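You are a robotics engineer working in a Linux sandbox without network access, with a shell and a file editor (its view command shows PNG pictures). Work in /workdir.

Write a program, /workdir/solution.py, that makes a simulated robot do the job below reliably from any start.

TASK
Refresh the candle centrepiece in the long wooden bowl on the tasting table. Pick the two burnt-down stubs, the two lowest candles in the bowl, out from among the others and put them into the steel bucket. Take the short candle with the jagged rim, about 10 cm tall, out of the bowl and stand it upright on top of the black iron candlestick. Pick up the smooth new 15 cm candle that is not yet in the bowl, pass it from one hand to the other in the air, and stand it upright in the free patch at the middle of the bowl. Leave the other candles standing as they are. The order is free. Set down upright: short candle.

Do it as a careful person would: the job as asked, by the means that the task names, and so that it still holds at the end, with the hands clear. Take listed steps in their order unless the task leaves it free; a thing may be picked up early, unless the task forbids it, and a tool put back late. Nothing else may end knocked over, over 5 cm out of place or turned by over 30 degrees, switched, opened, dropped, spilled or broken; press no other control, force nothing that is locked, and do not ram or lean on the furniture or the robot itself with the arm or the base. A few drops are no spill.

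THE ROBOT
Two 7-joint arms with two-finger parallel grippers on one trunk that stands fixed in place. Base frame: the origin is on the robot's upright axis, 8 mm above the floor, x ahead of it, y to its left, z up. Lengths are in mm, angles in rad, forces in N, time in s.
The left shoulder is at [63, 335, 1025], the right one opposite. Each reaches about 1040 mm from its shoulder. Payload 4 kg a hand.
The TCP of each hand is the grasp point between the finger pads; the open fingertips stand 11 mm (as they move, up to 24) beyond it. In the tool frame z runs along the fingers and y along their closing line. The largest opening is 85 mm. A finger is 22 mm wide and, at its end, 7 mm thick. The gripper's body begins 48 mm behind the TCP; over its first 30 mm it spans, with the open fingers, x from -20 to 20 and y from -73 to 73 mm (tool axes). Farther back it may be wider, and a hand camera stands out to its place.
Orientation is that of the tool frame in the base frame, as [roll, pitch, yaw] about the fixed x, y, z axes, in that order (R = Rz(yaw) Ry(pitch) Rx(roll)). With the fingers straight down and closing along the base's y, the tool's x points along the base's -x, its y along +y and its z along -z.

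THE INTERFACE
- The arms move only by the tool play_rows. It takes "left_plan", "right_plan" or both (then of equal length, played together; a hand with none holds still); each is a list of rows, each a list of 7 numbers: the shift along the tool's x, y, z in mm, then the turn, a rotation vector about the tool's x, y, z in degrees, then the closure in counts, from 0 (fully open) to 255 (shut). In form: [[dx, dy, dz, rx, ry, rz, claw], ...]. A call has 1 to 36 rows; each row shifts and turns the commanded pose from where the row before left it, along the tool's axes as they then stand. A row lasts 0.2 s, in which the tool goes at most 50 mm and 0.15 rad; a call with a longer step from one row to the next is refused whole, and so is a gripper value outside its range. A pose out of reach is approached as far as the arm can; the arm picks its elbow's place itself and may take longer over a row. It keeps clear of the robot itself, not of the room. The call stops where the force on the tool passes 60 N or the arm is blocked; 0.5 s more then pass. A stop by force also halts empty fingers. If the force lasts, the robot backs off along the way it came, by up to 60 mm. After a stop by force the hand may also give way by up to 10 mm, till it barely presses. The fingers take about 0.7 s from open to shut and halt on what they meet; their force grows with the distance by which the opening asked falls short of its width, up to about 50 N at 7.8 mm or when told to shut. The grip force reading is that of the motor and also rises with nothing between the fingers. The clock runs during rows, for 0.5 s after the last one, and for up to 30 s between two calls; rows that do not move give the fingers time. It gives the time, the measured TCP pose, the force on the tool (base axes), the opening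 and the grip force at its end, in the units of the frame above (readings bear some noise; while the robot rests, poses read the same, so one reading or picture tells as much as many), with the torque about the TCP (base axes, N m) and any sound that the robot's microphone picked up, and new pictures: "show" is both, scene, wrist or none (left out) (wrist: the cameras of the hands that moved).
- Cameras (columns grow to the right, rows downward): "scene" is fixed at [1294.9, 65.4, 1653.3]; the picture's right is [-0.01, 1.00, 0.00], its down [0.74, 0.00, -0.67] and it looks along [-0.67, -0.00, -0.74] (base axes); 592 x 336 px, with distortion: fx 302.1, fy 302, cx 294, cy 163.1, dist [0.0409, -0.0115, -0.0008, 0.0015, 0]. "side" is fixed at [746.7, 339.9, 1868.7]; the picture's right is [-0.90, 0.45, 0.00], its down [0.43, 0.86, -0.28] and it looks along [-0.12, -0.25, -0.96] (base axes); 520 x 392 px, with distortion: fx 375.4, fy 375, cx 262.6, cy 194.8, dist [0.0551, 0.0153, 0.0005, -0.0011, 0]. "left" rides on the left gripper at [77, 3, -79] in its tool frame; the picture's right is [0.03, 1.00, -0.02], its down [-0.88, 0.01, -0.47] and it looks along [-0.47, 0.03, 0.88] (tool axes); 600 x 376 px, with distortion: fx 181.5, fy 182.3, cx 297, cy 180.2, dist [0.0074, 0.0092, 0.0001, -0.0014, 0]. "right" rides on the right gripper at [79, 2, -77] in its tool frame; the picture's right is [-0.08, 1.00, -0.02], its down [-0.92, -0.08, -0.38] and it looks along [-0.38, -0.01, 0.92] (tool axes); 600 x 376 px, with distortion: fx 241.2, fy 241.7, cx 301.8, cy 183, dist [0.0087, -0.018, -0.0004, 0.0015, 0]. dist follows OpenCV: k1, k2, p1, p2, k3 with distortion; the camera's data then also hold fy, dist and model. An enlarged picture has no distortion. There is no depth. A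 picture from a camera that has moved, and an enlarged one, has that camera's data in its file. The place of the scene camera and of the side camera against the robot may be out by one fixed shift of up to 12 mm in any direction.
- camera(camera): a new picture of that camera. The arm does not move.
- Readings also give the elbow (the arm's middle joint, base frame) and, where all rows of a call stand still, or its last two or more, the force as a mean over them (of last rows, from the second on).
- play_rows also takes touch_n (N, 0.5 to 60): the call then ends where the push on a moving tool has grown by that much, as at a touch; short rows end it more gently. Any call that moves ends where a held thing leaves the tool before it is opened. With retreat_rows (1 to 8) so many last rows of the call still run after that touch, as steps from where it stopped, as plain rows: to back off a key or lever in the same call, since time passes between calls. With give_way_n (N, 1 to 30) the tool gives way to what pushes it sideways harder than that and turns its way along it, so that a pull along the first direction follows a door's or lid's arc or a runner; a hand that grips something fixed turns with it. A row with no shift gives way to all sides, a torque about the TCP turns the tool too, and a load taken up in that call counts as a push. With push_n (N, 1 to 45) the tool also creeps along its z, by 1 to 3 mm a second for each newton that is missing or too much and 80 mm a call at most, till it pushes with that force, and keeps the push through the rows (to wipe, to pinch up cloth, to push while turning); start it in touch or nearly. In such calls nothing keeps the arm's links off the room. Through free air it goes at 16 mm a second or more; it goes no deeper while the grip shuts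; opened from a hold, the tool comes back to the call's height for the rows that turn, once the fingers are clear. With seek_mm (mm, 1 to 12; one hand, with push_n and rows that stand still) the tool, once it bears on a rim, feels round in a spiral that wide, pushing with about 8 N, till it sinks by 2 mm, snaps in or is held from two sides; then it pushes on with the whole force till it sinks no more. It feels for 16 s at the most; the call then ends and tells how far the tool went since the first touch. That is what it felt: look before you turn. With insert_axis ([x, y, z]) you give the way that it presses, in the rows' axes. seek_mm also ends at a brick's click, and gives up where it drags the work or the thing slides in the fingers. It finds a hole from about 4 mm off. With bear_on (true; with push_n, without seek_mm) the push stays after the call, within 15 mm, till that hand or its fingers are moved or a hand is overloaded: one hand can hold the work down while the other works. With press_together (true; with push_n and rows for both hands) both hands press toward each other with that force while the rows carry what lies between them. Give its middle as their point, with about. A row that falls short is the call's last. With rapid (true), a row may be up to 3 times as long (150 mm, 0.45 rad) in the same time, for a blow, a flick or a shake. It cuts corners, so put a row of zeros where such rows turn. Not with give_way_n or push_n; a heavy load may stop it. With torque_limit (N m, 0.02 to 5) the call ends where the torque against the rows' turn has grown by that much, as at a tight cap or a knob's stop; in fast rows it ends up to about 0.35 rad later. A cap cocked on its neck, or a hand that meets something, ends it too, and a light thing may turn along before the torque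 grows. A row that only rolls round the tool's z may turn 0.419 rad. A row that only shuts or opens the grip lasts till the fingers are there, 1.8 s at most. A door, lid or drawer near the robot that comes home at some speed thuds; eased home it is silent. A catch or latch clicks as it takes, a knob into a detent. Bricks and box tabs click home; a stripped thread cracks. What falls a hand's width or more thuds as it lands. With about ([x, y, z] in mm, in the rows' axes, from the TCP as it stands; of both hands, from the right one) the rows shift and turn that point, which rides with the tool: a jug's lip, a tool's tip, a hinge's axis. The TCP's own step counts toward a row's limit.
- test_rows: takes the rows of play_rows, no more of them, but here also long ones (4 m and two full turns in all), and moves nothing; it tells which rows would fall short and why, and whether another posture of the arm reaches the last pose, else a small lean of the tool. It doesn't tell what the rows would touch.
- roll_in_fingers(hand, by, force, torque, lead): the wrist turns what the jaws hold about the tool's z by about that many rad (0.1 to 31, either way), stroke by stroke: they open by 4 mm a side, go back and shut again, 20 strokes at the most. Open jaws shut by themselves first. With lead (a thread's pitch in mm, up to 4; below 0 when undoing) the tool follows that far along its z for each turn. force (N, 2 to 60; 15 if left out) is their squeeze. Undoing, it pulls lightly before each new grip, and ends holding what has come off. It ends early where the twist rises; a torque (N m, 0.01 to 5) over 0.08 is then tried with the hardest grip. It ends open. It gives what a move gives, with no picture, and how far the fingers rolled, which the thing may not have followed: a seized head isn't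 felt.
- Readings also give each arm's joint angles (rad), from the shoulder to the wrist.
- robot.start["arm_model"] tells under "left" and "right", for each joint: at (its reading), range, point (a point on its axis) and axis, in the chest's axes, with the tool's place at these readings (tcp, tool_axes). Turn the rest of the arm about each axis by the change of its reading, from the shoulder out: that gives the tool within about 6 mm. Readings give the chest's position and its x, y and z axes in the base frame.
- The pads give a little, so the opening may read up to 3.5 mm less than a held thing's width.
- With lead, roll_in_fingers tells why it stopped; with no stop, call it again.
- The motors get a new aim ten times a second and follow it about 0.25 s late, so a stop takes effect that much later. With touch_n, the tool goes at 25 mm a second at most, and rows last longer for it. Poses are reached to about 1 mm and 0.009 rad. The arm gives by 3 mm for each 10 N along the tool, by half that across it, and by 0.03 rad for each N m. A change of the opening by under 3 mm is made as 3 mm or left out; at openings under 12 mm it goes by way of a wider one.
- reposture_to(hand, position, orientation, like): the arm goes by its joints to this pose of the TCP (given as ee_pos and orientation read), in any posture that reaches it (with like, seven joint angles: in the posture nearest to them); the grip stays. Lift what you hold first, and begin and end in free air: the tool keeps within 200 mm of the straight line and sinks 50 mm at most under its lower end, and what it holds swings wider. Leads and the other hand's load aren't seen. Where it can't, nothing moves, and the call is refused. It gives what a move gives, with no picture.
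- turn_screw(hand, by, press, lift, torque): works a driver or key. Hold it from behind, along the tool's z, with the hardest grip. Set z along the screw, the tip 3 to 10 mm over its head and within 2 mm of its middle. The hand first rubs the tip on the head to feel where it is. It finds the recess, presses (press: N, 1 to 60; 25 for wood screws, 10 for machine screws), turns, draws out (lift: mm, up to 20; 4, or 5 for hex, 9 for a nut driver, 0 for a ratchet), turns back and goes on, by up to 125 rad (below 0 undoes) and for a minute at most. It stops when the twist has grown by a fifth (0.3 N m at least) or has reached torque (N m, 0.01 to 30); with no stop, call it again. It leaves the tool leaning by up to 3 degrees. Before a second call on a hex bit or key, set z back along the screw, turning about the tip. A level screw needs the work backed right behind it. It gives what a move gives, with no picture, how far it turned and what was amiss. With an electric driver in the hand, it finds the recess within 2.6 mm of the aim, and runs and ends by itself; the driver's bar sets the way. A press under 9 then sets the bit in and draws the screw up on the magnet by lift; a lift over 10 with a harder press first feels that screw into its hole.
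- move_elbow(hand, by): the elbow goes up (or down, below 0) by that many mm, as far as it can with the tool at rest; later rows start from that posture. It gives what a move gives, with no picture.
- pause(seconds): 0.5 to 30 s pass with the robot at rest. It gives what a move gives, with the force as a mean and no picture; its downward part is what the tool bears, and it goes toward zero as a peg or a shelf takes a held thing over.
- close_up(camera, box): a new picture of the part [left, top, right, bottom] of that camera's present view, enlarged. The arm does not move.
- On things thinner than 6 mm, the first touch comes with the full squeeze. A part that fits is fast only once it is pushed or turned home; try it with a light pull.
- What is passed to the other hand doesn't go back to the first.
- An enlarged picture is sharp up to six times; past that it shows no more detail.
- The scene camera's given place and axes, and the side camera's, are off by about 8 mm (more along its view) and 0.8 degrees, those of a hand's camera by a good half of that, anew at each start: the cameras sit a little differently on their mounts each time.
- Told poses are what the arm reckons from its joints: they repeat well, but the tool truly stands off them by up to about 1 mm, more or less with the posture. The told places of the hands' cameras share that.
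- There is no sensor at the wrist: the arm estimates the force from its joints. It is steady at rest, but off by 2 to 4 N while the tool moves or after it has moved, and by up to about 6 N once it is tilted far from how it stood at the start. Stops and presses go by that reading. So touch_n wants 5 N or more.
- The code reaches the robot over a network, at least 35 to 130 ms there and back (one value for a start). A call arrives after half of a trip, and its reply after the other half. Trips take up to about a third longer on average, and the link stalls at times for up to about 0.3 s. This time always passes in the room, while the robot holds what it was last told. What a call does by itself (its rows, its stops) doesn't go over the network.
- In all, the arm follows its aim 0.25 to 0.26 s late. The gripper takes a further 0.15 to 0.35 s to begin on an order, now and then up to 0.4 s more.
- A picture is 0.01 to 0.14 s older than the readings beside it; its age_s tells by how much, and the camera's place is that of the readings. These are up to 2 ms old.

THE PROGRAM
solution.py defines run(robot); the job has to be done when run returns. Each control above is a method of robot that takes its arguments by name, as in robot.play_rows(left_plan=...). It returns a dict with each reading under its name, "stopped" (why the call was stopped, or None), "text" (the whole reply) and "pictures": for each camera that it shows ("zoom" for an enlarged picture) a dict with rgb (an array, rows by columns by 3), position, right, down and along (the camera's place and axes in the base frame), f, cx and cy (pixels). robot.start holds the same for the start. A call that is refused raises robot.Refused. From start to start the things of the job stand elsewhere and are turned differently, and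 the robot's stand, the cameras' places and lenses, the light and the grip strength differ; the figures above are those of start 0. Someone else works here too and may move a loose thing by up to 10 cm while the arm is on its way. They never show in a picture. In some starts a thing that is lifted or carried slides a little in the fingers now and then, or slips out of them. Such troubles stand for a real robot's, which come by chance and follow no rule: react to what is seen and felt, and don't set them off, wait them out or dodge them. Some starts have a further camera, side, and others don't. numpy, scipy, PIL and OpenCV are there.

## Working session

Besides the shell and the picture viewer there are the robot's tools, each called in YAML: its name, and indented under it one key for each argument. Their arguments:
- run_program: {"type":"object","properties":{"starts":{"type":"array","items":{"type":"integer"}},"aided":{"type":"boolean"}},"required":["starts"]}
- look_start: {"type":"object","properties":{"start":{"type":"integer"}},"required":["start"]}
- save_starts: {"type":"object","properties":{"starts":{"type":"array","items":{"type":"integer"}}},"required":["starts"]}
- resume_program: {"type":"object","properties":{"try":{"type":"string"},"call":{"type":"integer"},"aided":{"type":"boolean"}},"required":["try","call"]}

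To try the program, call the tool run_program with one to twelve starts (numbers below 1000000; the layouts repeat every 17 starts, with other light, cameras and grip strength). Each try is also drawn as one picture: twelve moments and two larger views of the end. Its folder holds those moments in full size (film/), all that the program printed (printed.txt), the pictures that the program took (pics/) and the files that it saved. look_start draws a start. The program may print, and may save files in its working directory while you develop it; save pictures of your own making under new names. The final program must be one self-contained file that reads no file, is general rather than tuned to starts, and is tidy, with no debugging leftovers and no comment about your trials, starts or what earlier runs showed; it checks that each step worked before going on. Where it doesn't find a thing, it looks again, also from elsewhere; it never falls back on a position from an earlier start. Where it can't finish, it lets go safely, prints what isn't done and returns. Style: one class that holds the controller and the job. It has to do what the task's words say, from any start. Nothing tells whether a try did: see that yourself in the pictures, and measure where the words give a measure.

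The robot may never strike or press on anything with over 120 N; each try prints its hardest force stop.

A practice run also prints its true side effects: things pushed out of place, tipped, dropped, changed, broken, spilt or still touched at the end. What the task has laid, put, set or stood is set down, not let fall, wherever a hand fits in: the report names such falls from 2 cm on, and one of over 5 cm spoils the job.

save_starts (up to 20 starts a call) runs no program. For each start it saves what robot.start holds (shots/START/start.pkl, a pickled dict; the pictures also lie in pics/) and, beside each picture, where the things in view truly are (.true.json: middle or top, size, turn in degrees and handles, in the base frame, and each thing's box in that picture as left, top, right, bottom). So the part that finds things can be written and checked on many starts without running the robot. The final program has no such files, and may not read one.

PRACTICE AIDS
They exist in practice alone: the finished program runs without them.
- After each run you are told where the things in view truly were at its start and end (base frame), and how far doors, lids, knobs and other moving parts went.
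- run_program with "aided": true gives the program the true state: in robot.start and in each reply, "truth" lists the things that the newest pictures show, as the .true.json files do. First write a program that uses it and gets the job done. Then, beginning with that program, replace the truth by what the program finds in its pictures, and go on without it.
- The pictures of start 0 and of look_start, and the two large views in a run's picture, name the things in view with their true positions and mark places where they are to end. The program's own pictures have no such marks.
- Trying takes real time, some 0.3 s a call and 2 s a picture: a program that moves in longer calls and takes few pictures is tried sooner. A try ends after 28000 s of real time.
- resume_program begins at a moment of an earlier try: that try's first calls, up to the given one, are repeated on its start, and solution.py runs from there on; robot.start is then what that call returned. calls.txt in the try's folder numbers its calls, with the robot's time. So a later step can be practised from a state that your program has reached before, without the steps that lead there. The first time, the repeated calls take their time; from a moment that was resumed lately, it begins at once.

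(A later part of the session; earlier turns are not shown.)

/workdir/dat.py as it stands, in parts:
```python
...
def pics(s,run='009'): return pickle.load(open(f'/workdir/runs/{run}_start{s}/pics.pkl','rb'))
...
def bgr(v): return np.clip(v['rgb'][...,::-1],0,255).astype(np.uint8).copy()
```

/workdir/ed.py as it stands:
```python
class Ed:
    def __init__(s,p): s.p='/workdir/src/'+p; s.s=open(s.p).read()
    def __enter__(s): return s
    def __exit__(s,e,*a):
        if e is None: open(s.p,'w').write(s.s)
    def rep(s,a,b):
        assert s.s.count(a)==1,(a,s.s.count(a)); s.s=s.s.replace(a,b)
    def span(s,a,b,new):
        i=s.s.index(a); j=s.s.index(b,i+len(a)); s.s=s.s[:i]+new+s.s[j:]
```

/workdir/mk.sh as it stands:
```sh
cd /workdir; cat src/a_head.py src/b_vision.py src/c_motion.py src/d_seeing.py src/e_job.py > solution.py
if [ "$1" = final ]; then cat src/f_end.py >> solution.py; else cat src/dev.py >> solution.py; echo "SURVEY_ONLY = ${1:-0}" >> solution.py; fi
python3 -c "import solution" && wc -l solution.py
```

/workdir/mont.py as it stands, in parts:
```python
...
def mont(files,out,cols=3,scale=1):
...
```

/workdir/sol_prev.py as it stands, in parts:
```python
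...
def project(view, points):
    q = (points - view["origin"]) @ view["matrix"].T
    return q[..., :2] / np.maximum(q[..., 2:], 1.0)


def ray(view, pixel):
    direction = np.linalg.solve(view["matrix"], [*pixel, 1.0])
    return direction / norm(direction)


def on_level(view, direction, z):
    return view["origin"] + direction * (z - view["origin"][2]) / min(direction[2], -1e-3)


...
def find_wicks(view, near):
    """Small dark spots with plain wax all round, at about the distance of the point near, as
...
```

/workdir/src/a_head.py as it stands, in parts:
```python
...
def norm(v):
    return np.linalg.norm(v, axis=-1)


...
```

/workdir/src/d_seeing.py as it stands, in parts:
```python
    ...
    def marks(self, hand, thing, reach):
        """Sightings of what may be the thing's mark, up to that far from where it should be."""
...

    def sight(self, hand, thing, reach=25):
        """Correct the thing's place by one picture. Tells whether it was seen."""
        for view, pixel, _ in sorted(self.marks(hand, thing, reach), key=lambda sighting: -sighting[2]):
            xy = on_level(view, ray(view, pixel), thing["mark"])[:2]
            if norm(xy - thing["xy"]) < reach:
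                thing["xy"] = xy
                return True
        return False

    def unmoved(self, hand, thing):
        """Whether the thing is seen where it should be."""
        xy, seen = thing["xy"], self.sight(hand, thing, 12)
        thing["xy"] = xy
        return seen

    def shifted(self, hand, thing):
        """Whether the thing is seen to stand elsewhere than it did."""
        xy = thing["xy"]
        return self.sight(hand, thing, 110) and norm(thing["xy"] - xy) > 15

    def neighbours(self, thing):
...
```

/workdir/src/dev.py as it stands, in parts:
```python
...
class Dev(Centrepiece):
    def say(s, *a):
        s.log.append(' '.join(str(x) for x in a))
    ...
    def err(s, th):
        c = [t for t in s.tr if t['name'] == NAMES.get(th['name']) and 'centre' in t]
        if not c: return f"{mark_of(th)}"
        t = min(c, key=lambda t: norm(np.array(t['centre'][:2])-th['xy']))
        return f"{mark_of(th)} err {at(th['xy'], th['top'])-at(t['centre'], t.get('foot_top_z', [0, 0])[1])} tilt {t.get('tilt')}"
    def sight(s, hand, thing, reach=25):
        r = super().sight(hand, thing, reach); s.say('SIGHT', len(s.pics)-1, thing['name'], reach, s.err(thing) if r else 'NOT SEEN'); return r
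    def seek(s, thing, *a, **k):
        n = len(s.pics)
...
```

```bash
cd /workdir && cat src/c_motion.py; cat dat.py
```

```text
class Centrepiece:
    """Controller and job. A step that fails raises an error and is tried again after a fresh look."""

    def __init__(self, robot):
        self.robot = robot
        self.state = dict(robot.start)
        self.asked = {hand: WIDE for hand in HANDS}
        self.held = {hand: None for hand in HANDS}
        self.parked = set()
        self.things, self.stubs = [], []
        self.surveys, self.passed, self.stub_room = 0, False, STUB_ROOM[0]
        self.table, self.bowl, self.ceiling = None, None, 0.0
        self.bucket = self.stick = self.new = self.jagged = self.taker = None
        self.shoulder, self.links, self.cameras = {}, {}, {}
        for hand in HANDS:
            model = robot.start["arm_model"][hand]
            joints = np.array(model["point"] + [model["tcp"]]) + robot.start["chest position"]
            self.shoulder[hand] = at(joints[0], joints[1][2])
            self.links[hand] = norm(np.diff(joints[1::2], axis=0))
            view, (p, axes) = view_of(robot.start["pictures"][hand]), self.pose(hand)
            self.cameras[hand] = {**view, "origin": (view["origin"] - p) @ axes, "matrix": view["matrix"] @ axes,
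                                  "shift": np.zeros(3), "turn": np.zeros(3)}

    # ---- arm geometry ----

    def pose(self, hand):
        axes = Rotation.from_euler("xyz", self.state[f"{hand}_orientation"]).as_matrix()
        return np.array(self.state[f"{hand}_ee_pos"]), axes

    def bearing(self, hand, xy):
        dx, dy = xy[:2] - self.shoulder[hand][:2]
        return np.degrees(np.arctan2(dy, dx))

    def nearer_hand(self, xy):
        return min(HANDS, key=lambda hand: norm(xy[:2] - self.shoulder[hand][:2]))

    def wrist(self, hand, p, axes):
        """The wrist as seen from the shoulder, for one pose or for many."""
        return p - self.links[hand][2] * axes[..., 2] - self.shoulder[hand]

    def slack(self, hand, p, axes):
        """How much farther the arm could reach."""
        return self.links[hand][:2].sum() - STRETCH - norm(self.wrist(hand, p, axes))

    def drawn_in(self, hand, p, axes):
        """The point itself or the nearest one at its height where the arm reaches and bears its load."""
        wrist = self.wrist(hand, p, axes)
        reach, out = self.links[hand][:2].sum() - STRETCH, norm(wrist[..., :2])
        excess = out - np.sqrt(np.maximum(reach ** 2 - wrist[..., 2] ** 2, 1.0))
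        if self.held[hand]:
            masses = np.add(ARM_MASSES, [0, 0, self.held[hand]["mass"]])
            levers = [norm(v[..., :2]) for v in (self.elbow(hand, wrist), wrist, p - self.shoulder[hand])]
            excess = np.maximum(excess, (masses @ levers - SHOULDER_MOMENT) / (masses @ [0.6, 1, 1]))
        return p - (np.maximum(excess, 0) / out)[..., None] * wrist * [1, 1, 0]

    def elbow(self, hand, wrist):
        """The raised elbow as seen from the shoulder."""
        upper, fore, _ = self.links[hand]
        span = norm(wrist)[..., None]
        along = wrist / span
        across = UP - along * along[..., 2:]
        ahead = np.minimum((upper ** 2 - fore ** 2 + span ** 2) / (2 * span), upper)
        return ahead * along + np.sqrt(upper ** 2 - ahead ** 2) * across / norm(across)[..., None]

    def posture(self, hand, p, axes):
        """Joint angles for a pose, with the elbow up and the wrist unwound."""
        wrist = self.wrist(hand, p, axes)
        elbow = self.elbow(hand, wrist)
        yaw = np.arctan2(wrist[1], wrist[0])
        ahead = np.array([np.cos(yaw), np.sin(yaw), 0])
        upper, fore = (np.arctan2(v @ ahead, v[2]) for v in (elbow, wrist - elbow))
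        rest = aim(np.degrees(yaw), np.degrees(fore) - 90).T @ axes
        twist = np.arctan(rest[1, 2] / (rest[0, 2] or 1e-9))
        rest = Rotation.from_rotvec(-twist * UP).as_matrix() @ rest
        bend, roll = np.arctan2(rest[0, 2], rest[2, 2]), np.arctan2(rest[1, 0], rest[1, 1])
        side = SIDE[hand]
        return [float(q) for q in (-side * yaw, upper, 0, fore - upper, side * twist, -bend, side * roll)]

    def off_sand(self, xy):
        """How far outside the bowl's sand a place lies; below zero, inside."""
        return (np.abs((xy[..., :2] - self.bowl["xy"]) @ self.bowl["axes"]) - self.bowl["half"]).max(axis=-1)

    def ground(self, xy):
        """Height of what lies below: the table, the bowl with its rim, or the chair backs."""
        sand = self.bowl["sand"]
        rim = np.interp(self.off_sand(xy), [-15, 30, 80, 130], [sand, sand + 40, sand + 40, self.table])
        chairs = np.interp(xy[..., 0], [350, 430], [self.table + 215, self.table])
        return np.maximum(rim, chairs)

    def clearance(self, hand, p, axes, opening, skip=None):
        """Free room round the hand and the arm, for each of many poses."""
        parts = hand_spheres(opening)
        wrist = self.wrist(hand, p, axes)
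        elbow = self.elbow(hand, wrist)
        arm = [wrist + k * (elbow - wrist) for k in np.linspace(0, 1, 9)] + [k * elbow for k in (0.6, 0.8)]
        centres = np.concatenate([p[:, None] + parts[:, :3] @ axes.transpose(0, 2, 1),
                                  self.shoulder[hand] + np.stack(arm, axis=1)], axis=1)
        radii = np.r_[parts[:, 3], np.linspace(48, 62, len(arm))]
        gap = centres[..., 2] - self.ground(centres[..., :2]) + 6
        for thing in self.things:
            if thing is not skip:
                beside = norm(centres[..., :2] - thing["xy"]) - thing["radius"]
                above = centres[..., 2] - thing["top"]
                outside = np.hypot(np.maximum(beside, 0), np.maximum(above, 0))
                gap = np.minimum(gap, outside + np.minimum(np.maximum(beside, above), 0))
        return (gap - radii).min(axis=1)

    # ---- moving ----

    def call(self, control, **arguments):
        reply = getattr(self.robot, control)(**arguments)
        self.state.update(reply)
        return reply

    def claw(self, hand):
        return int(round(255 * (1 - self.asked[hand] / WIDE)))

    def rows(self, hand, p, axes, step):
        """Rows along a straight line that start and end gently and stay in reach."""
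        p0, axes0 = self.pose(hand)
        turn = turn_between(axes0, axes)
        count = int(np.ceil(max(norm(p - p0) / step, norm(turn) / 0.11, 1)))
        pace = np.r_[0.2, 0.6, np.ones(count - 1), 0.6, 0.3, 0.1] if step > 8 else np.ones(count)
        rows, here, facing = [], p0, axes0
        for share in np.r_[np.cumsum(pace) / pace.sum(), 1.0]:
            turned = axes0 @ Rotation.from_rotvec(share * turn).as_matrix()
            there = p0 + share * (p - p0)
            if norm(turn) > 0.1 and share < 0.999:
                there = self.drawn_in(hand, there, turned)
            row = np.r_[facing.T @ (there - here), np.degrees(turn_between(facing, turned))]
            rows.append(row.tolist() + [self.claw(hand)])
            here, facing = there, turned
        return rows

    def move(self, hand, p, axes=None, step=36.0, touch=None, tolerance=12.0):
        """Move in a straight line. Tells whether a touch of that many newtons ended the move."""
        axes = self.pose(hand)[1] if axes is None else axes
        rows = self.rows(hand, p, axes, step)
        options = {"touch_n": touch} if touch else {}
        self.parked.discard(hand)
        for first in range(0, len(rows), 36):
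            stopped = self.call("play_rows", **{f"{hand}_plan": rows[first:first + 36]}, **options)["stopped"]
            self.check_holds(stopped)
            if stopped and touch:
                return True
            if stopped:
                raise RuntimeError(f"the {hand} arm was {stopped}")
        if norm(self.pose(hand)[0] - p) > tolerance:
            raise RuntimeError(f"the {hand} arm fell short of its aim")
        return False

    def swing(self, hand, p, axes):
        """Go through free air by the joints, into a fresh posture."""
        self.parked.discard(hand)
        stopped = self.call("reposture_to", hand=hand, position=p.tolist(), like=self.posture(hand, p, axes),
                            orientation=Rotation.from_matrix(axes).as_euler("xyz").tolist())["stopped"]
        self.check_holds(stopped)
        if stopped:
            raise RuntimeError(f"the {hand} arm was {stopped}")

    def cruise(self, hand):
        """Height of the TCP at which the hand and its load pass over everything."""
        load = self.held[hand]
        return self.ceiling + 50 + (max(load["hang"], 50) if load else 50)

    def rise(self, hand):
        p, axes = self.pose(hand)
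        if p[2] < self.cruise(hand) - 15:
            self.move(hand, self.drawn_in(hand, at(p, self.cruise(hand)), axes), axes, step=28)

    def meets_joint_end(self, hand, p, axes):
        """Whether a joint would reach its end on the straight way to the pose. A straight elbow doesn't count."""
        here, facing = self.pose(hand)
        whole = np.r_[facing.T @ (p - here), np.degrees(turn_between(facing, axes))].tolist()
        verdict = self.robot.test_rows(**{f"{hand}_plan": [whole + [self.claw(hand)]]})
        return "joint" in verdict.get(f"{hand} hand would fall short", "").replace("joint 4", "")

    def travel(self, hand, p, axes):
        """Rise, then go across to the point, or to above it if it lies low. An empty hand swings,
        so that the arm doesn't wind up; one with a candle goes straight where it can."""
        self.rise(hand)
        over = self.drawn_in(hand, at(p, max(p[2], self.cruise(hand))), axes)
        if not self.held[hand] or self.meets_joint_end(hand, over, axes):
            with contextlib.suppress(self.robot.Refused):
                self.swing(hand, over, axes)
                return
        self.move(hand, over, axes, tolerance=np.inf)
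        here, facing = self.pose(hand)
        if norm(here - over) > 12 or norm(turn_between(facing, axes)) > 0.1:
            self.swing(hand, over, axes)

    def park(self, hand):
        """Take the arm out to its own side, high over the table."""
        if hand not in self.parked:
            self.travel(hand, at([500, 640 * SIDE[hand]], self.shoulder[hand][2] + 275), aim(35 * SIDE[hand], 50))
            self.parked.add(hand)

    def fingers(self, hand, opening):
        """Ask for an opening and give the one that results."""
        self.asked[hand] = min(opening, WIDE)
        self.call("play_rows", **{f"{hand}_plan": [[0.0] * 6 + [self.claw(hand)]] * 3})
        return self.state[f"{hand}_opening"]

    def grip(self, hand, thing, foot):
        """Shut the fingers on an upright candle whose foot is at that point."""
        width = self.fingers(hand, 0.0)
        if not 55 < width < WIDE - 1.5:
            self.fingers(hand, WIDE)
            raise RuntimeError(f"the {hand} hand missed the {thing['name']}")
        p, axes = self.pose(hand)
        self.held[hand] = {"thing": thing, "width": width, "mass": WAX_MASS * (thing["top"] - thing["foot"]),
                           "pitch": np.degrees(np.arcsin(-axes[2, 2])), "hang": p[2] - foot[2],
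                           "lead": (foot - p) @ np.cross(UP, axes[:, 1])}

    def carried(self, hand, axes):
        """The way from the TCP to the foot of the held candle, while that is upright."""
        load = self.held[hand]
        return load["lead"] * np.cross(UP, axes[:, 1]) - load["hang"] * UP

    def release(self, hand):
        """Open the fingers. If they bear on something from inside, they ease off it."""
        self.held[hand] = None
        opening = self.fingers(hand, WIDE)
        if opening < WIDE - 1.5:
            self.fingers(hand, opening - 5)

    def check_holds(self, stopped):
        """Notice a candle that has left the fingers; it is then looked for below them."""
        for hand, load in self.held.items():
            if load and "left the tool" in (stopped or ""):
                self.fingers(hand, 0.0)
            if load and self.state[f"{hand}_opening"] < load["width"] - 15:
                self.held[hand] = None
                p, _ = self.pose(hand)
                stand_at(load["thing"], at(p, self.bowl["sand"] if self.off_sand(p) < 40 else self.table))
                raise RuntimeError(f"the {load['thing']['name']} slipped out of the {hand} hand")

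import pickle, numpy as np, cv2
from mont import mont
RUNS=[0,1,2,3,8,9,12,16]
def pics(s,run='009'): return pickle.load(open(f'/workdir/runs/{run}_start{s}/pics.pkl','rb'))
def start(s,run='009'): return pickle.load(open(f'/workdir/runs/{run}_start{s}/start.pkl','rb'))
np.set_printoptions(precision=1, suppress=True, linewidth=200)
exec(open('/workdir/src/a_head.py').read()+open('/workdir/src/b_vision.py').read())
def bgr(v): return np.clip(v['rgb'][...,::-1],0,255).astype(np.uint8).copy()
```

```bash
cd /workdir && cut -c1-200 runs/024_start161/log.txt | sed -n 1,130p
```

```text
repo l 7.3 [479.6, 469.8, 1285.2] o 85.2 F [0.2, -1.5, -1.3] q [-0.5, -0.1, 0.0, 1.4, -0.3, 1.3, 0.6] 1444   
play l 10.6 [480.0, 349.9, 1285.3] o 85.2 F [0.3, -0.2, -0.4] q [-0.4, -0.2, -0.2, 1.4, -0.2, 1.2, 0.2] 1439   
play l 13.3 [481.1, 170.2, 1284.7] o 85.2 F [1.5, -0.1, -0.6] q [-0.2, -0.1, -0.8, 1.3, 0.3, 1.3, -0.5] 1444   
repo r 19.7 [479.8, -470.5, 1284.5] o 85.2 F [-1.6, -1.2, 0.8] q [-0.5, -0.1, 0.0, 1.4, -0.3, 1.3, 0.6] 1443   
play r 23.0 [479.5, -348.9, 1285.4] o 85.2 F [-1.1, -0.8, 0.6] q [-0.4, -0.2, -0.2, 1.4, -0.1, 1.2, 0.2] 1439   
play r 25.7 [479.7, -170.7, 1285.4] o 85.2 F [-2.8, -0.7, 1.6] q [-0.3, -0.1, -0.8, 1.3, 0.3, 1.3, -0.5] 1445   
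repo r 30.6 [500.3, -640.4, 1299.9] o 85.2 F [-1.8, 0.4, 0.2] q [-0.6, 0.1, -0.0, 1.2, 0.0, 1.2, 0.0] 1443   
repo l 33.9 [788.0, 438.4, 1200.6] o 85.2 F [-0.1, -1.2, 0.1] q [-0.2, 0.8, -0.0, 0.3, -0.1, 1.5, 0.2] 1325   
repo l 36.8 [745.6, 271.5, 1200.5] o 85.2 F [1.0, 0.5, 0.2] q [0.1, 0.4, 0.0, 1.1, 0.1, 0.9, -0.1] 1407   
repo l 39.9 [802.0, 116.1, 1199.8] o 85.2 F [0.9, 0.5, -0.1] q [0.3, 0.8, 0.1, 0.3, 0.1, 1.4, -0.2] 1312   
repo l 43.6 [499.8, 639.8, 1300.3] o 85.2 F [0.7, -0.7, 0.2] q [-0.6, 0.1, 0.1, 1.2, -0.0, 1.2, 0.0] 1444   
repo r 47.2 [768.3, -78.3, 1200.0] o 85.2 F [-1.7, -1.2, 0.7] q [0.5, 0.7, -0.0, 0.6, 0.4, 1.2, -0.5] 1354   
repo r 49.5 [828.8, -260.0, 1199.7] o 85.2 F [-1.0, -0.1, 0.2] q [0.1, 0.8, -0.1, 0.3, 0.1, 1.4, -0.1] 1318   
repo r 51.8 [789.5, -429.6, 1200.0] o 85.2 F [-0.9, 0.5, 1.2] q [-0.2, 0.6, -0.0, 0.8, -0.2, 1.0, 0.3] 1378   
repo r 57.1 [500.6, -640.0, 1300.4] o 85.2 F [-1.3, 0.7, -0.6] q [-0.6, 0.1, 0.0, 1.2, -0.0, 1.2, 0.0] 1444   
repo l 59.7 [439.9, 697.4, 1199.8] o 85.2 F [1.2, -0.5, 1.2] q [-0.9, 0.2, 0.0, 1.3, -0.3, 1.2, 0.7] 1438   
repo l 64.3 [440.3, 457.5, 1199.9] o 85.2 F [0.6, 0.4, 1.5] q [-0.1, -0.2, -0.0, 1.7, 0.3, 1.1, -0.6] 1439   
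SEEK 30 2 bucket [589.6 568.  909.8] err [ 1.6 -0.  -0.2] tilt 0
repo l 71.2 [456.0, 457.7, 1200.1] o 85.2 F [-1.0, -0.8, -1.2] q [-0.5, -0.1, 0.1, 1.6, -0.4, 1.2, 0.8] 1443   
repo l 76.7 [456.1, 217.7, 1200.5] o 85.2 F [1.3, 0.0, -1.6] q [0.5, -0.1, -0.1, 1.6, 0.4, 1.2, -0.8] 1443   
SEEK 32 2 candlestick [605.1 325.6 961.3] err [ 1.1 -0.4  0.3] tilt 0
repo l 83.8 [468.1, 203.6, 1200.1] o 85.2 F [-0.4, 0.0, -0.5] q [0.1, -0.1, 0.1, 1.6, -0.4, 1.1, 0.8] 1444   
repo l 88.9 [467.6, -35.9, 1199.2] o 85.2 F [1.4, 1.6, -1.3] q [0.9, 0.2, -0.0, 1.2, 0.3, 1.3, -0.6] 1433   
SEEK 34 2 new candle [617.6  66.3 903.5] err [ 0.6 -0.7  0.5] tilt 0
SURVEY table 762.0 {'xy': array([970.8,   5.4]), 'half': array([126.2, 465.2]), 'sand': np.float64(806.0)} [(array([-4.9, -1. ,  6.5]), array([-3.6,  2.4,  8. ])), (array([4.3, 1.2, 0.2]), array([-0.9
SURVEY err [  4.8 -40.6   3. ] 4.0 -1.1 patch [-7.7  8.9  3. ]
THING stub 48 [1008.2  281.4  839.4] err [ 4.2 -0.6 -0.6] tilt 0
THING stub 60 [894.1 333.8 851.2] err [ 1.1 -0.2  3.2] tilt 0
THING jagged candle 102 [939.9 426.1 873.5] err [ 2.9 -0.9  0.5] tilt 0
THING tall candle 119 [1065.2 -344.3  915.2]
THING tall candle 124 [ 973.7 -140.   920.5]
THING tall candle 139 [ 960.  -285.8  935.2]
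THING tall candle 161 [922.2 193.5 956.8]
THING tall candle 182 [1050.8  191.5  977.7]
THING tall candle 185 [1026.4  -69.8  980.7]
THING bucket 148 [589.6 568.  909.8] err [ 1.6 -0.  -0.2] tilt 0
THING candlestick 199 [605.1 325.6 961.3] err [ 1.1 -0.4  0.3] tilt 0
THING new candle 147 [617.6  66.3 903.5] err [ 0.6 -0.7  0.5] tilt 0
PLAN stub score -25.3 room -14.0 hand left yaw -18.9 pitch 38.0 lead 7.0
PLAN stub score 20.5 room 22.6 hand left yaw 8.3 pitch 54.0 lead 7.0
repo l 93.7 [744.1, 464.1, 1090.6] o 85.2 F [-0.5, -2.6, 0.7] q [-0.4, 0.6, -0.0, 1.1, -0.4, 0.9, 0.7] 1380   
repo l 98.8 [744.0, 224.0, 1090.8] o 85.2 F [0.9, 1.2, 0.2] q [0.3, 0.6, 0.0, 1.1, 0.4, 0.9, -0.7] 1381   
SEEK 36 3 stub [893.5 333.7 851.9] err [ 0.5 -0.3  3.9] tilt 0
SIGHT 39 stub 12 [1007.8  281.4  839.4] err [ 3.8 -0.6 -0.6] tilt 0
SIGHT 40 jagged candle 12 [939.9 425.9 873.5] err [ 2.9 -1.1  0.5] tilt 0
SIGHT 41 tall candle 12 [921.4 193.3 956.8]
PLAN stub score 20.6 room 23.0 hand left yaw 8.3 pitch 54.0 lead 7.0
repo l 101.6 [847.8, 327.2, 1090.6] o 85.2 F [0.7, -1.6, -0.9] q [0.0, 0.8, 0.0, 0.7, 0.1, 1.0, -0.2] 1325   
SIGHT 42 stub 110 [893.6 334.  851.9] err [0.6 0.  3.9] tilt 0
play l 109.2 [847.7, 327.1, 922.4] o 85.2 F [1.3, -0.4, 0.9] q [0.1, 0.9, 0.0, 1.1, 0.2, 0.6, -0.3] 1298 T  
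SIGHT 44 stub 110 [1007.   281.5  839.4] err [ 3.  -0.5 -0.6] tilt 0
SIGHT 46 jagged candle 110 [938.8 426.3 873.5] err [ 1.8 -0.7  0.5] tilt 0
SIGHT 47 stub 25 [892.6 333.6 851.9] err [-0.4 -0.4  3.9] tilt 0
play l 111.0 [853.2, 328.2, 913.1] o 85.2 F [0.8, -1.4, 0.1] q [0.1, 0.9, 0.0, 1.1, 0.1, 0.5, -0.3] 1290   
play l 114.7 [889.4, 333.5, 852.1] o 85.2 F [-0.2, -1.7, 0.5] q [0.0, 1.0, 0.0, 1.0, 0.1, 0.5, -0.3] 1234 T  
SIGHT 48 stub 25 [892.4 333.5 851.9] err [-0.6 -0.5  3.9] tilt 0
play l 116.9 [889.0, 333.4, 852.2] o 73.6 F [0.6, -0.7, -0.5] q [0.1, 1.0, 0.0, 1.0, 0.1, 0.5, -0.3] 1236   
play l 118.1 [888.0, 332.6, 857.7] o 73.6 F [0.7, -0.8, -2.2] q [0.1, 1.0, 0.0, 1.0, 0.1, 0.5, -0.3] 1238   
play l 120.6 [888.9, 332.8, 923.7] o 73.6 F [1.1, -1.0, -3.3] q [0.0, 1.0, 0.0, 0.9, 0.1, 0.7, -0.3] 1260   
play l 123.4 [888.5, 331.3, 1091.6] o 73.6 F [0.6, -0.9, -3.5] q [0.0, 1.0, 0.0, 0.4, 0.1, 1.2, -0.2] 1264   
play l 127.2 [589.5, 569.3, 1090.1] o 73.6 F [0.0, -0.4, -1.6] q [-0.4, 0.7, 0.0, 0.7, -0.0, 1.7, 0.0] 1352   
play l 129.6 [589.0, 567.3, 995.1] o 73.6 F [-0.6, 0.9, -0.5] q [-0.4, 0.7, 0.0, 1.1, -0.0, 1.4, 0.0] 1352   
SIGHT 49 bucket 25 [590.2 568.5 909.8] err [ 2.2  0.5 -0.2] tilt 0
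play l 131.5 [588.9, 568.3, 984.5] o 73.6 F [0.1, 0.5, -0.5] q [-0.4, 0.7, 0.0, 1.1, -0.0, 1.4, 0.0] 1350   
play l 136.5 [590.7, 568.5, 881.5] o 73.6 F [0.1, -0.2, -0.9] q [-0.4, 0.8, -0.0, 1.3, 0.0, 1.1, -0.0] 1327 T  
play l 138.1 [590.7, 568.4, 881.5] o 84.8 F [-0.1, -0.5, 0.8] q [-0.4, 0.8, -0.0, 1.3, 0.0, 1.1, -0.0] 1327   
play l 139.6 [590.6, 568.6, 899.9] o 84.8 F [0.5, -0.3, -0.2] q [-0.4, 0.7, -0.0, 1.2, 0.0, 1.1, -0.0] 1333   
play l 140.8 [590.5, 568.6, 900.0] o 84.8 F [0.5, -0.3, -0.3] q [-0.4, 0.7, -0.0, 1.2, 0.0, 1.1, -0.0] 1333   
play l 143.8 [588.5, 567.9, 995.5] o 84.8 F [-0.1, 0.0, -0.8] q [-0.4, 0.7, -0.0, 1.1, 0.0, 1.4, 0.0] 1354   
play l 146.2 [588.1, 568.1, 1089.8] o 84.8 F [0.5, -0.3, -1.7] q [-0.4, 0.7, -0.0, 0.8, 0.0, 1.7, 0.0] 1354   
repo l 149.2 [439.9, 698.8, 1091.0] o 84.8 F [1.6, 0.2, -0.8] q [-0.9, 0.2, -0.0, 1.6, -0.4, 0.9, 0.8] 1435   
repo l 155.3 [440.2, 458.2, 1090.8] o 84.8 F [0.8, 0.0, 0.5] q [-0.1, -0.2, -0.0, 2.1, 0.6, 0.7, -1.0] 1438   
SEEK 51 2 bucket [589.5 567.9 909.8] err [ 0.5 -0.1 -0.2] tilt 0
PRINT Done: put the first stub into the bucket.
repo l 160.9 [856.8, 411.1, 1090.6] o 84.8 F [0.1, 0.3, 0.0] q [-0.2, 0.9, -0.0, 0.5, -0.3, 1.2, 0.6] 1286   
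repo l 165.0 [848.8, 174.0, 1091.4] o 84.8 F [1.7, 0.2, 0.5] q [0.3, 1.0, 0.0, 0.3, 0.3, 1.3, -0.5] 1263   
SEEK 53 2 stub [1007.5  281.3  840.2] err [ 3.5 -0.7  0.2] tilt 0
SIGHT 55 jagged candle 12 [939.7 426.1 873.5] err [ 2.7 -0.9  0.5] tilt 0
SIGHT 56 tall candle 12 [921.9 193.1 956.8]
SIGHT 57 tall candle 12 [1049.9  191.2  977.7]
PLAN stub score -17.9 room -7.3 hand left yaw -26.9 pitch 34.0 lead 7.0
HOOK left [-33.6   9.6] [-2.9 48.  22.6] [-20.6  34.9   0.4] 12
repo l 168.3 [929.1, 317.7, 1091.1] o 84.8 F [1.8, -0.9, -0.7] q [-0.0, 1.0, -0.0, 0.3, -0.0, 1.1, -0.6] 1245   
SIGHT 58 stub 110 [1007.4  282.   840.2] err [ 3.4 -0.   0.2] tilt 0
play l 174.6 [939.8, 320.2, 959.1] o 84.8 F [0.6, -1.6, 0.7] q [-0.0, 1.0, -0.0, 0.7, -0.0, 0.7, -0.5] 1238 T  
SIGHT 60 jagged candle 110 [938.4 426.6 873.5] err [ 1.4 -0.4  0.5] tilt 0
SIGHT 63 tall candle 110 NOT SEEN
SIGHT 64 stub 25 [1006.7  281.8  840.2] err [ 2.7 -0.2  0.2] tilt 0
play l 177.7 [940.2, 321.2, 957.8] o 27.6 F [0.7, -1.6, 1.4] q [-0.0, 1.0, -0.0, 0.7, -0.0, 0.7, -0.5] 1238   
play l 180.7 [985.7, 316.2, 894.1] o 27.6 F [0.1, -0.3, 1.4] q [0.0, 1.3, -0.0, 0.3, -0.0, 0.8, -0.5] 1141   
play l 183.7 [986.3, 315.7, 880.1] o 27.6 F [0.9, 0.3, 1.7] q [0.0, 1.3, -0.0, 0.4, -0.0, 0.7, -0.6] 1142 T STOP stopped in row 12 (left hand): the force on the tool changed by as much as was asked; t
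play l 185.2 [985.7, 316.5, 879.8] o 9.2 F [0.4, 0.1, -0.3] q [-0.0, 1.3, -0.0, 0.4, -0.0, 0.8, -0.5] 1137   
play l 187.4 [952.9, 325.9, 883.3] o 9.2 F [2.4, 0.0, 0.1] q [-0.0, 1.1, -0.0, 0.7, -0.0, 0.6, -0.5] 1198 T  
play l 189.0 [952.9, 325.9, 883.4] o 28.0 F [2.0, 0.2, 0.2] q [-0.0, 1.1, -0.0, 0.7, -0.0, 0.6, -0.5] 1199   
play l 191.5 [953.6, 325.9, 928.5] o 28.0 F [1.3, -0.1, -1.1] q [-0.0, 1.1, -0.0, 0.6, -0.0, 0.7, -0.5] 1212   
play l 194.3 [929.7, 325.3, 1091.0] o 28.0 F [-0.5, 0.2, -1.4] q [-0.0, 1.0, -0.0, 0.3, -0.0, 1.1, -0.5] 1242   
play l 196.3 [929.7, 325.3, 1091.2] o 85.2 F [-0.6, 0.2, -1.6] q [-0.0, 1.0, -0.0, 0.3, -0.0, 1.1, -0.5] 1242   
repo l 200.5 [823.3, 421.5, 1090.9] o 85.2 F [1.0, -0.8, 0.1] q [-0.3, 0.8, -0.0, 0.8, -0.3, 1.1, 0.6] 1326   
repo l 204.9 [822.9, 181.1, 1091.1] o 85.2 F [1.2, -0.5, 0.0] q [0.3, 0.8, 0.0, 0.6, 0.3, 1.2, -0.6] 1308   
SEEK 65 3 stub [1017.3  348.7  840.1] err [ 3.3 -0.3  0.1] tilt 0
SIGHT 68 jagged candle 12 [939.6 426.2 873.5] err [ 2.6 -0.8  0.5] tilt 0
SIGHT 69 tall candle 12 [921.6 193.1 956.8]
SIGHT 70 tall candle 12 [1050.   191.2  977.7]
PLAN stub score -21.0 room -12.4 hand left yaw 21.1 pitch 26.0 lead 7.0
HOOK left [-98.7 -35.9] [-10.9  45.  -14. ] [-22.1 -30.2   0.9] 10
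repo l 210.0 [941.0, 328.3, 1090.2] o 85.2 F [0.2, -2.1, 0.3] q [-0.1, 1.0, -0.0, 0.3, -0.2, 1.0, 0.6] 1243   
SIGHT 71 stub 110 [1017.1  348.2  840.1] err [ 3.1 -0.8  0.1] tilt 0
play l 216.2 [944.8, 328.0, 957.0] o 85.2 F [0.7, -0.6, 1.0] q [-0.1, 1.0, -0.1, 0.7, -0.2, 0.6, 0.7] 1237 T  
SIGHT 73 jagged candle 110 [938.8 426.  873.5] err [ 1.8 -1.   0.5] tilt 0
SIGHT 77 tall candle 110 [967.2 266.  956.8]
play l 219.4 [940.0, 327.7, 1090.1] o 85.2 F [-1.5, -1.0, 0.3] q [-0.1, 1.0, -0.0, 0.3, -0.2, 1.0, 0.6] 1244   
play l 220.6 [940.0, 327.7, 1090.5] o 85.2 F [-1.6, -1.1, 0.2] q [-0.1, 1.0, -0.0, 0.3, -0.2, 1.0, 0.6] 1244   
repo l 222.8 [858.3, 475.5, 1090.7] o 85.2 F [-0.6, -0.5, -0.4] q [-0.3, 1.0, -0.1, 0.3, -0.3, 1.3, 0.5] 1259   
repo l 227.6 [863.5, 238.6, 1091.1] o 85.2 F [1.0, -1.8, -0.2] q [0.2, 1.0, 0.1, 0.3, 0.2, 1.3, -0.5] 1262   
SEEK 78 2 stub [1017.2  349.1  841. ] err [3.2 0.1 1. ] tilt 0
SIGHT 80 jagged candle 12 [939.3 426.5 873.5] err [ 2.3 -0.5  0.5] tilt 0
SIGHT 81 tall candle 12 NOT SEEN
repo l 232.9 [817.6, 396.2, 1091.1] o 85.2 F [-0.5, -1.4, -1.1] q [-0.3, 0.7, 0.0, 1.1, -0.6, 0.8, 0.9] 1358   
repo l 238.6 [817.3, 156.2, 1090.7] o 85.2 F [0.2, 0.5, -2.0] q [0.4, 0.7, -0.0, 0.9, 0.5, 0.9, -0.8] 1339   
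SEEK 82 3 tall candle [921.8 193.2 956.7]
SIGHT 85 tall candle 12 [1049.9  191.3  977.7]
PLAN stub score -22.3 room -13.5 hand left yaw 21.1 pitch 26.0 lead 7.0
HOOK left [-98.7 -35.9] [-10.9  45.  -14. ] [-22.1 -30.2   0.9] 10
repo l 244.0 [940.6, 328.6, 1091.2] o 85.2 F [1.2, -2.0, -0.3] q [-0.1, 1.0, -0.0, 0.3, -0.2, 1.0, 0.6] 1246   
SIGHT 88 stub 110 [1017.2  348.   841. ] err [ 3.2 -1.   1. ] tilt 0
play l 250.6 [944.8, 329.0, 957.7] o 85.2 F [2.4, 0.0, 0.9] q [-0.1, 1.0, -0.1, 0.7, -0.2, 0.6, 0.7] 1238 T  
SIGHT 90 jagged candle 110 [938.7 425.7 873.5] err [ 1.7 -1.3  0.5] tilt 0
SIGHT 94 tall candle 110 [966.8 266.7 956.7]
play l 253.9 [941.3, 328.8, 1090.8] o 85.2 F [0.6, -2.1, -1.7] q [-0.1, 1.0, -0.0, 0.3, -0.2, 1.1, 0.6] 1237   
play l 255.0 [941.2, 328.9, 1091.2] o 85.2 F [0.6, -2.0, -1.7] q [-0.1, 1.0, -0.0, 0.3, -0.2, 1.1, 0.6] 1237   
```

```bash
cd /workdir && cat > u20.py <<'EOF'
from dat import *
P = pics(161,'024')
ims=[]
for k in (74,75,76,77,61,62):
    v=dict(P[k]); v['rgb']=v['rgb'].astype(np.float32); im=bgr(v)
    for _,px,c in find_wicks(v, v['centre']):
        cv2.circle(im,tuple(int(x) for x in px),12,(0,0,255),1); cv2.putText(im,f'{c:.2f}',tuple(int(x) for x in px),0,0.5,(255,0,0),1)
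        print(k, px, c, on_level(v, ray(v,px), 956.8), on_level(v, ray(v,px), 977.7), on_level(v, ray(v,px), 806))
    print(k, v['tag'], v['centre'], v['reach'], v['origin'], project(v, v['centre']), v['rgb'].shape)
    ims.append(im)
mont(ims,'v/a.png',3)
EOF
python3 u20.py; cut -c1-200 runs/024_start175/log.txt | grep -vE "^(repo|play)" | sed -n 18,70p
```

```text
74 [503.3  62.3] 0.07986021156327057 [970.7 191.9 956.8] [964.8 214.2 977.7] [1012.9   31.2  806. ]
74 [380.5 146.7] 0.34347566673312047 [967.7 265.3 956.8] [962.4 273.2 977.7] [1005.7  207.9  806. ]
74 [298.1 274.8] 0.08269770995413617 [931.2 342.4 956.8] [933.1 335.3 977.7] [917.8 393.6 806. ]
74 work/persist/discard/pick/slide_clear/close_in/shifted/sight/sight/marks/wicks [922.2 193.5 956.8] 130 [ 940.7  306.1 1063.9] [596.5 131. ] (377, 600, 3)
75 [322.3 180.8] 0.6708234189628185 [967.1 266.1 956.8] [962.  273.9 977.7] [1004.3  209.8  806. ]
75 work/persist/discard/pick/slide_clear/close_in/shifted/sight/sight/marks/wicks [976.6 251.9 921.5] 40 [ 940.7  306.1 1064. ] [324.5 175.2] (377, 600, 3)
76 [114.8 248.5] 1.399650623375543 [939.6 373.3 956.8] [939.8 360.2 977.7] [938.  467.8 806. ]
76 work/persist/discard/pick/slide_clear/close_in/shifted/sight/sight/marks/wicks [927.6 356.2 916.2] 40 [ 940.7  306.1 1064. ] [309.3 206.4] (377, 600, 3)
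77 work/persist/discard/pick/slide_clear/close_in/shifted/sight/sight/marks/wicks [970.1 193.9 958.7] 40 [ 940.7  306.1 1064.1] [363.9 149.6] (377, 600, 3)
61 [472.2 121.7] 0.852948757643395 [1079.8  144.   956.8] [1049.7  191.6  977.7] [1297.5 -199.1  806. ]
61 [221.8 158. ] 0.07284224347780838 [960.1 348.6 956.8] [955.3 352.9 977.7] [995.1 317.4 806. ]
61 [261.  156.2] 0.23973342055787641 [969.1 329.3 956.8] [962.3 337.7 977.7] [1017.7  268.7  806. ]
61 [ 82.7 160.5] 0.624587393594553 [937.9 400.2 956.8] [937.7 393.6 977.7] [938.9 447.9 806. ]
61 work/persist/discard/pick/slide_clear/close_in/shifted/sight/sight/marks/wicks [922.2 193.5 956.8] 130 [ 937.2  369.  1055.6] [422.7 304. ] (377, 600, 3)
62 [311.9 186.8] 1.632150617567812 [969.1 329.1 956.8] [962.3 337.5 977.7] [1017.7  268.1  806. ]
62 work/persist/discard/pick/slide_clear/close_in/shifted/sight/sight/marks/wicks [995.1 296.8 876. ] 40 [ 937.2  369.  1055.6] [310.1 186.1] (377, 600, 3)
PLAN stub score -24.0 room -15.1 hand left yaw -12.2 pitch 26.0 lead 7.0
PLAN stub score 19.7 room 30.1 hand left yaw 10.2 pitch 42.0 lead 7.0
SEEK 37 2 stub [909.1 120.1 851.6] err [0.1 0.1 2.6] tilt 0
SIGHT 39 stub 12 [1008.4   52.9  838.3] err [ 1.4 -2.1 -2.7] tilt 0
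SIGHT 40 jagged candle 12 [974.7 189.5 873.4] err [ 1.7 -1.5 -0.6] tilt 0
SIGHT 41 tall candle 12 [917.7 -39.4 956.5]
PLAN stub score 19.7 room 30.0 hand left yaw 10.1 pitch 42.0 lead 7.0
SIGHT 43 stub 110 [908.7 120.3 851.6] err [-0.3  0.3  2.6] tilt 0
SIGHT 45 stub 110 [912.9  62.6 838.3] err [  3.9  -3.4 -10.7] tilt 0
SEEK 46 3 stub [1008.4   53.   839. ] err [ 1.4 -2.  -2. ] tilt 0
SIGHT 49 stub 12 [912.9  67.6 838.3] err [  3.9   1.6 -10.7] tilt 0
SIGHT 50 jagged candle 12 [974.6 189.3 873.4] err [ 1.6 -1.7 -0.6] tilt 0
SIGHT 51 tall candle 12 [917.4 -39.7 956.5]
SIGHT 52 tall candle 12 NOT SEEN
SEEK 53 3 tall candle [1045.6  -52.2  978.3]
PLAN stub score -18.2 room -9.3 hand left yaw -28.3 pitch 26.0 lead 7.0
PRINT Trouble while trying to put the first stub into the bucket: no hand gets at the stub.
SEEK 56 4 stub [1008.    53.   840.8] err [ 1.  -2.  -0.2] tilt 0
SIGHT 60 stub 12 [911.5  69.6 838.3] err [  2.5   3.6 -10.7] tilt 0
SIGHT 61 jagged candle 12 [974.6 189.8 873.4] err [ 1.6 -1.2 -0.6] tilt 0
SIGHT 62 tall candle 12 [917.7 -39.4 956.5]
SIGHT 63 tall candle 12 [1044.6  -52.1  978.3]
PLAN stub score -18.1 room -9.2 hand left yaw -28.3 pitch 26.0 lead 7.0
PRINT Trouble while trying to put the first stub into the bucket: no hand gets at the stub.
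SEEK 64 3 stub [1008.4   53.2  839.6] err [ 1.4 -1.8 -1.4] tilt 0
SIGHT 67 stub 12 [911.6  69.6 838.3] err [  2.6   3.6 -10.7] tilt 0
SIGHT 68 jagged candle 12 [974.7 189.8 873.4] err [ 1.7 -1.2 -0.6] tilt 0
SIGHT 69 tall candle 12 [917.6 -39.4 956.5]
SIGHT 70 tall candle 12 [1044.6  -52.2  978.3]
PLAN stub score -18.0 room -9.1 hand left yaw -28.3 pitch 26.0 lead 7.0
PRINT Trouble while trying to put the first stub into the bucket: no hand gets at the stub.
SEEK 71 3 stub [1008.4   52.9  839.6] err [ 1.4 -2.1 -1.4] tilt 0
SIGHT 74 stub 12 [911.6  69.4 838.3] err [  2.6   3.4 -10.7] tilt 0
SIGHT 75 jagged candle 12 [974.7 189.6 873.4] err [ 1.7 -1.4 -0.6] tilt 0
SIGHT 76 tall candle 12 [917.7 -39.7 956.5]
SIGHT 77 tall candle 12 [1044.6  -52.5  978.3]
PLAN stub score -18.3 room -9.3 hand left yaw -28.3 pitch 26.0 lead 7.0
PRINT Trouble while trying to put the first stub into the bucket: no hand gets at the stub.
SEEK 78 5 stub [908.1  65.8 852.3] err [-0.9 -0.2  3.3] tilt 0
SIGHT 83 stub 12 [1008.3   52.6  839.6] err [ 1.3 -2.4 -1.4] tilt 0
SIGHT 84 jagged candle 12 [974.3 188.9 873.4] err [ 1.3 -2.1 -0.6] tilt 0
SIGHT 85 tall candle 12 [918.  -40.5 956.5]
SIGHT 86 tall candle 12 NOT SEEN
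SEEK 87 2 tall candle [1045.6  -52.5  977.9]
PLAN stub score 17.5 room 19.9 hand left yaw -37.3 pitch 42.0 lead 7.0
SIGHT 90 stub 110 [908.5  65.3 852.3] err [-0.5 -0.7  3.3] tilt 0
SIGHT 92 stub 110 [1008.2   52.7  839.6] err [ 1.2 -2.3 -1.4] tilt 0
SIGHT 96 jagged candle 110 [975.1 189.4 873.4] err [ 2.1 -1.6 -0.6] tilt 0
SIGHT 97 stub 25 [907.8  65.6 852.3] err [-1.2 -0.4  3.3] tilt 0
SIGHT 98 stub 25 [907.7  65.4 852.3] err [-1.3 -0.6  3.3] tilt 0
SIGHT 99 bucket 25 [615.3 384.9 909.9] err [ 0.3  0.9 -1.1] tilt 0
SEEK 101 2 bucket [610.8 384.2 909.9] err [-0.2  0.2 -1.1] tilt 0
PRINT Done: put the second stub into the bucket.
```

View /workdir/v/a.png

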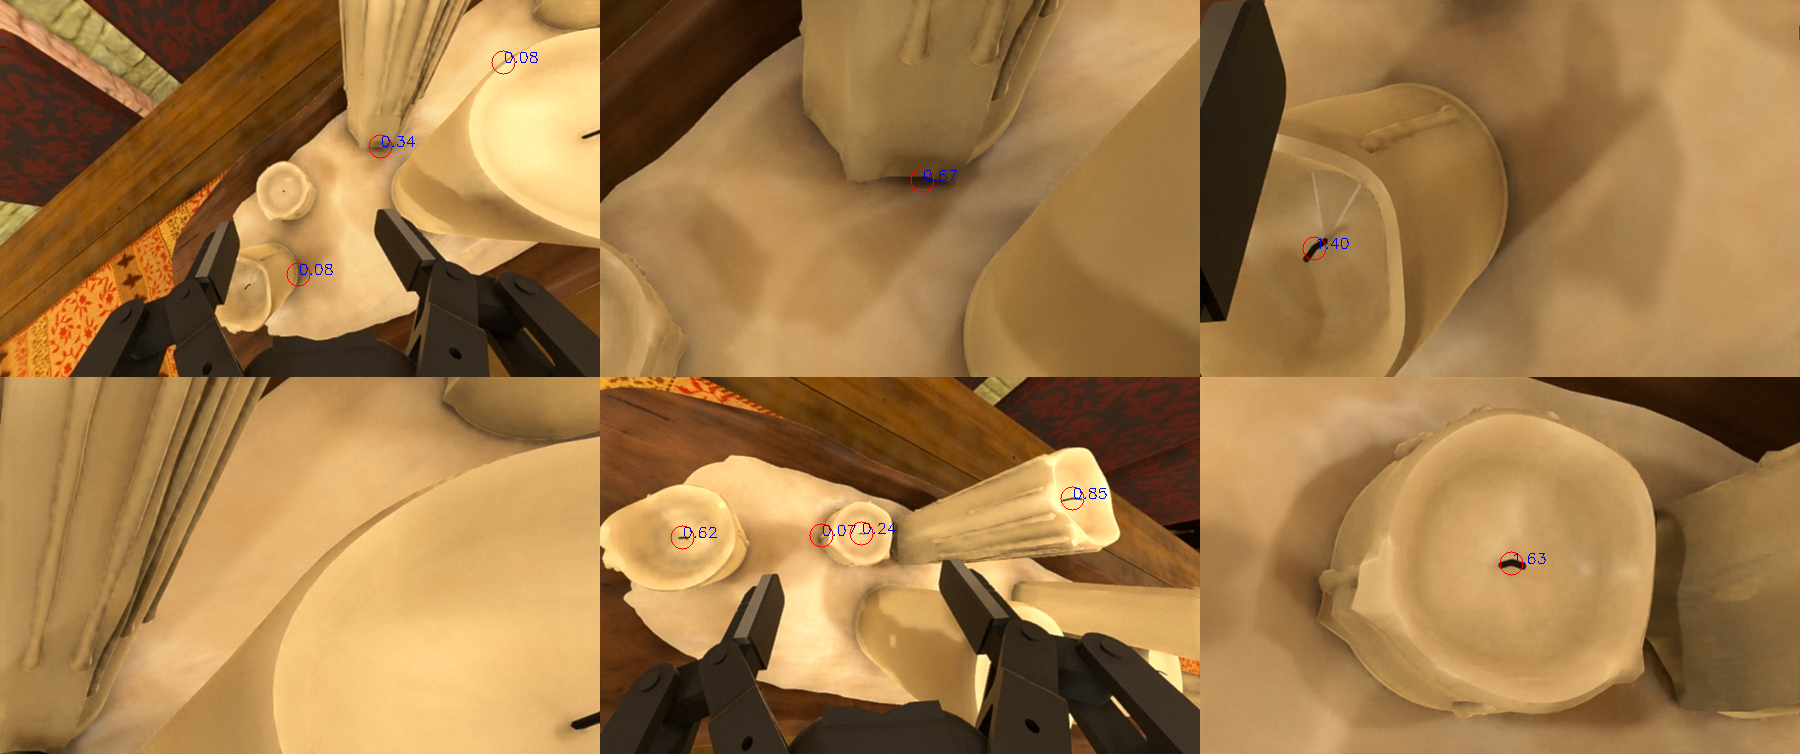

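```bash
cd /workdir && cp -r src src_old4 && cat > p30.py <<'EOF'
from ed import Ed
with Ed('d_seeing.py') as e:
    e.rep('''    def sight(self, hand, thing, reach=25):
        """Correct the thing's place by one picture. Tells whether it was seen."""
        for view, pixel, _ in sorted(self.marks(hand, thing, reach), key=lambda sighting: -sighting[2]):
            xy = on_level(view, ray(view, pixel), thing["mark"])[:2]
            if norm(xy - thing["xy"]) < reach:
                thing["xy"] = xy
                return True
        return False

    def unmoved(self, hand, thing):
        """Whether the thing is seen where it should be."""
        xy, seen = thing["xy"], self.sight(hand, thing, 12)
        thing["xy"] = xy
        return seen

    def shifted(self, hand, thing):
        """Whether the thing is seen to stand elsewhere than it did."""
        xy = thing["xy"]
        return self.sight(hand, thing, 110) and norm(thing["xy"] - xy) > 15
''', '''    def glimpse(self, hand, thing, reach):
        """Where one picture shows the thing, up to that far from where it should be, or None."""
        for view, pixel, _ in sorted(self.marks(hand, thing, reach), key=lambda sighting: -sighting[2]):
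            xy = on_level(view, ray(view, pixel), thing["mark"])[:2]
            if norm(xy - thing["xy"]) < reach:
                return xy
        return None

    def sight(self, hand, thing, reach=25):
        """Correct the thing's place by one picture. Tells whether it was seen."""
        xy = self.glimpse(hand, thing, reach)
        if xy is not None:
            thing["xy"] = xy
        return xy is not None

    def unmoved(self, hand, thing):
        """Whether the thing is seen where it should be."""
        return self.glimpse(hand, thing, 12) is not None

    def shifted(self, hand, thing):
        """Whether the thing seems to stand elsewhere. A shadow may pass for a wick, so each place counts once."""
        xy, suspected = self.glimpse(hand, thing, 110), thing.setdefault("suspected_places", [])
        if xy is None or norm(np.array([thing["xy"], *suspected]) - xy).min() < 15:
            return False
        suspected.append(xy)
        return True
''')
with Ed('dev.py') as e:
    e.rep('''    def sight(s, hand, thing, reach=25):
        r = super().sight(hand, thing, reach); s.say('SIGHT', len(s.pics)-1, thing['name'], reach, s.err(thing) if r else 'NOT SEEN'); return r
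''','''    def glimpse(s, hand, thing, reach):
        r = super().glimpse(hand, thing, reach); s.say('SIGHT', len(s.pics)-1, thing['name'], reach, s.err(dict(thing, xy=r)) if r is not None else 'NOT SEEN'); return r
    def shifted(s, hand, thing):
        r = super().shifted(hand, thing)
        if r: s.say('PRINT SHIFTED', thing['name'], thing['xy'], thing['suspected_places'][-1])
        return r
''')
EOF
PYTHONPATH=. python3 p30.py && sh mk.sh 0
```

```text
1204 solution.py
```

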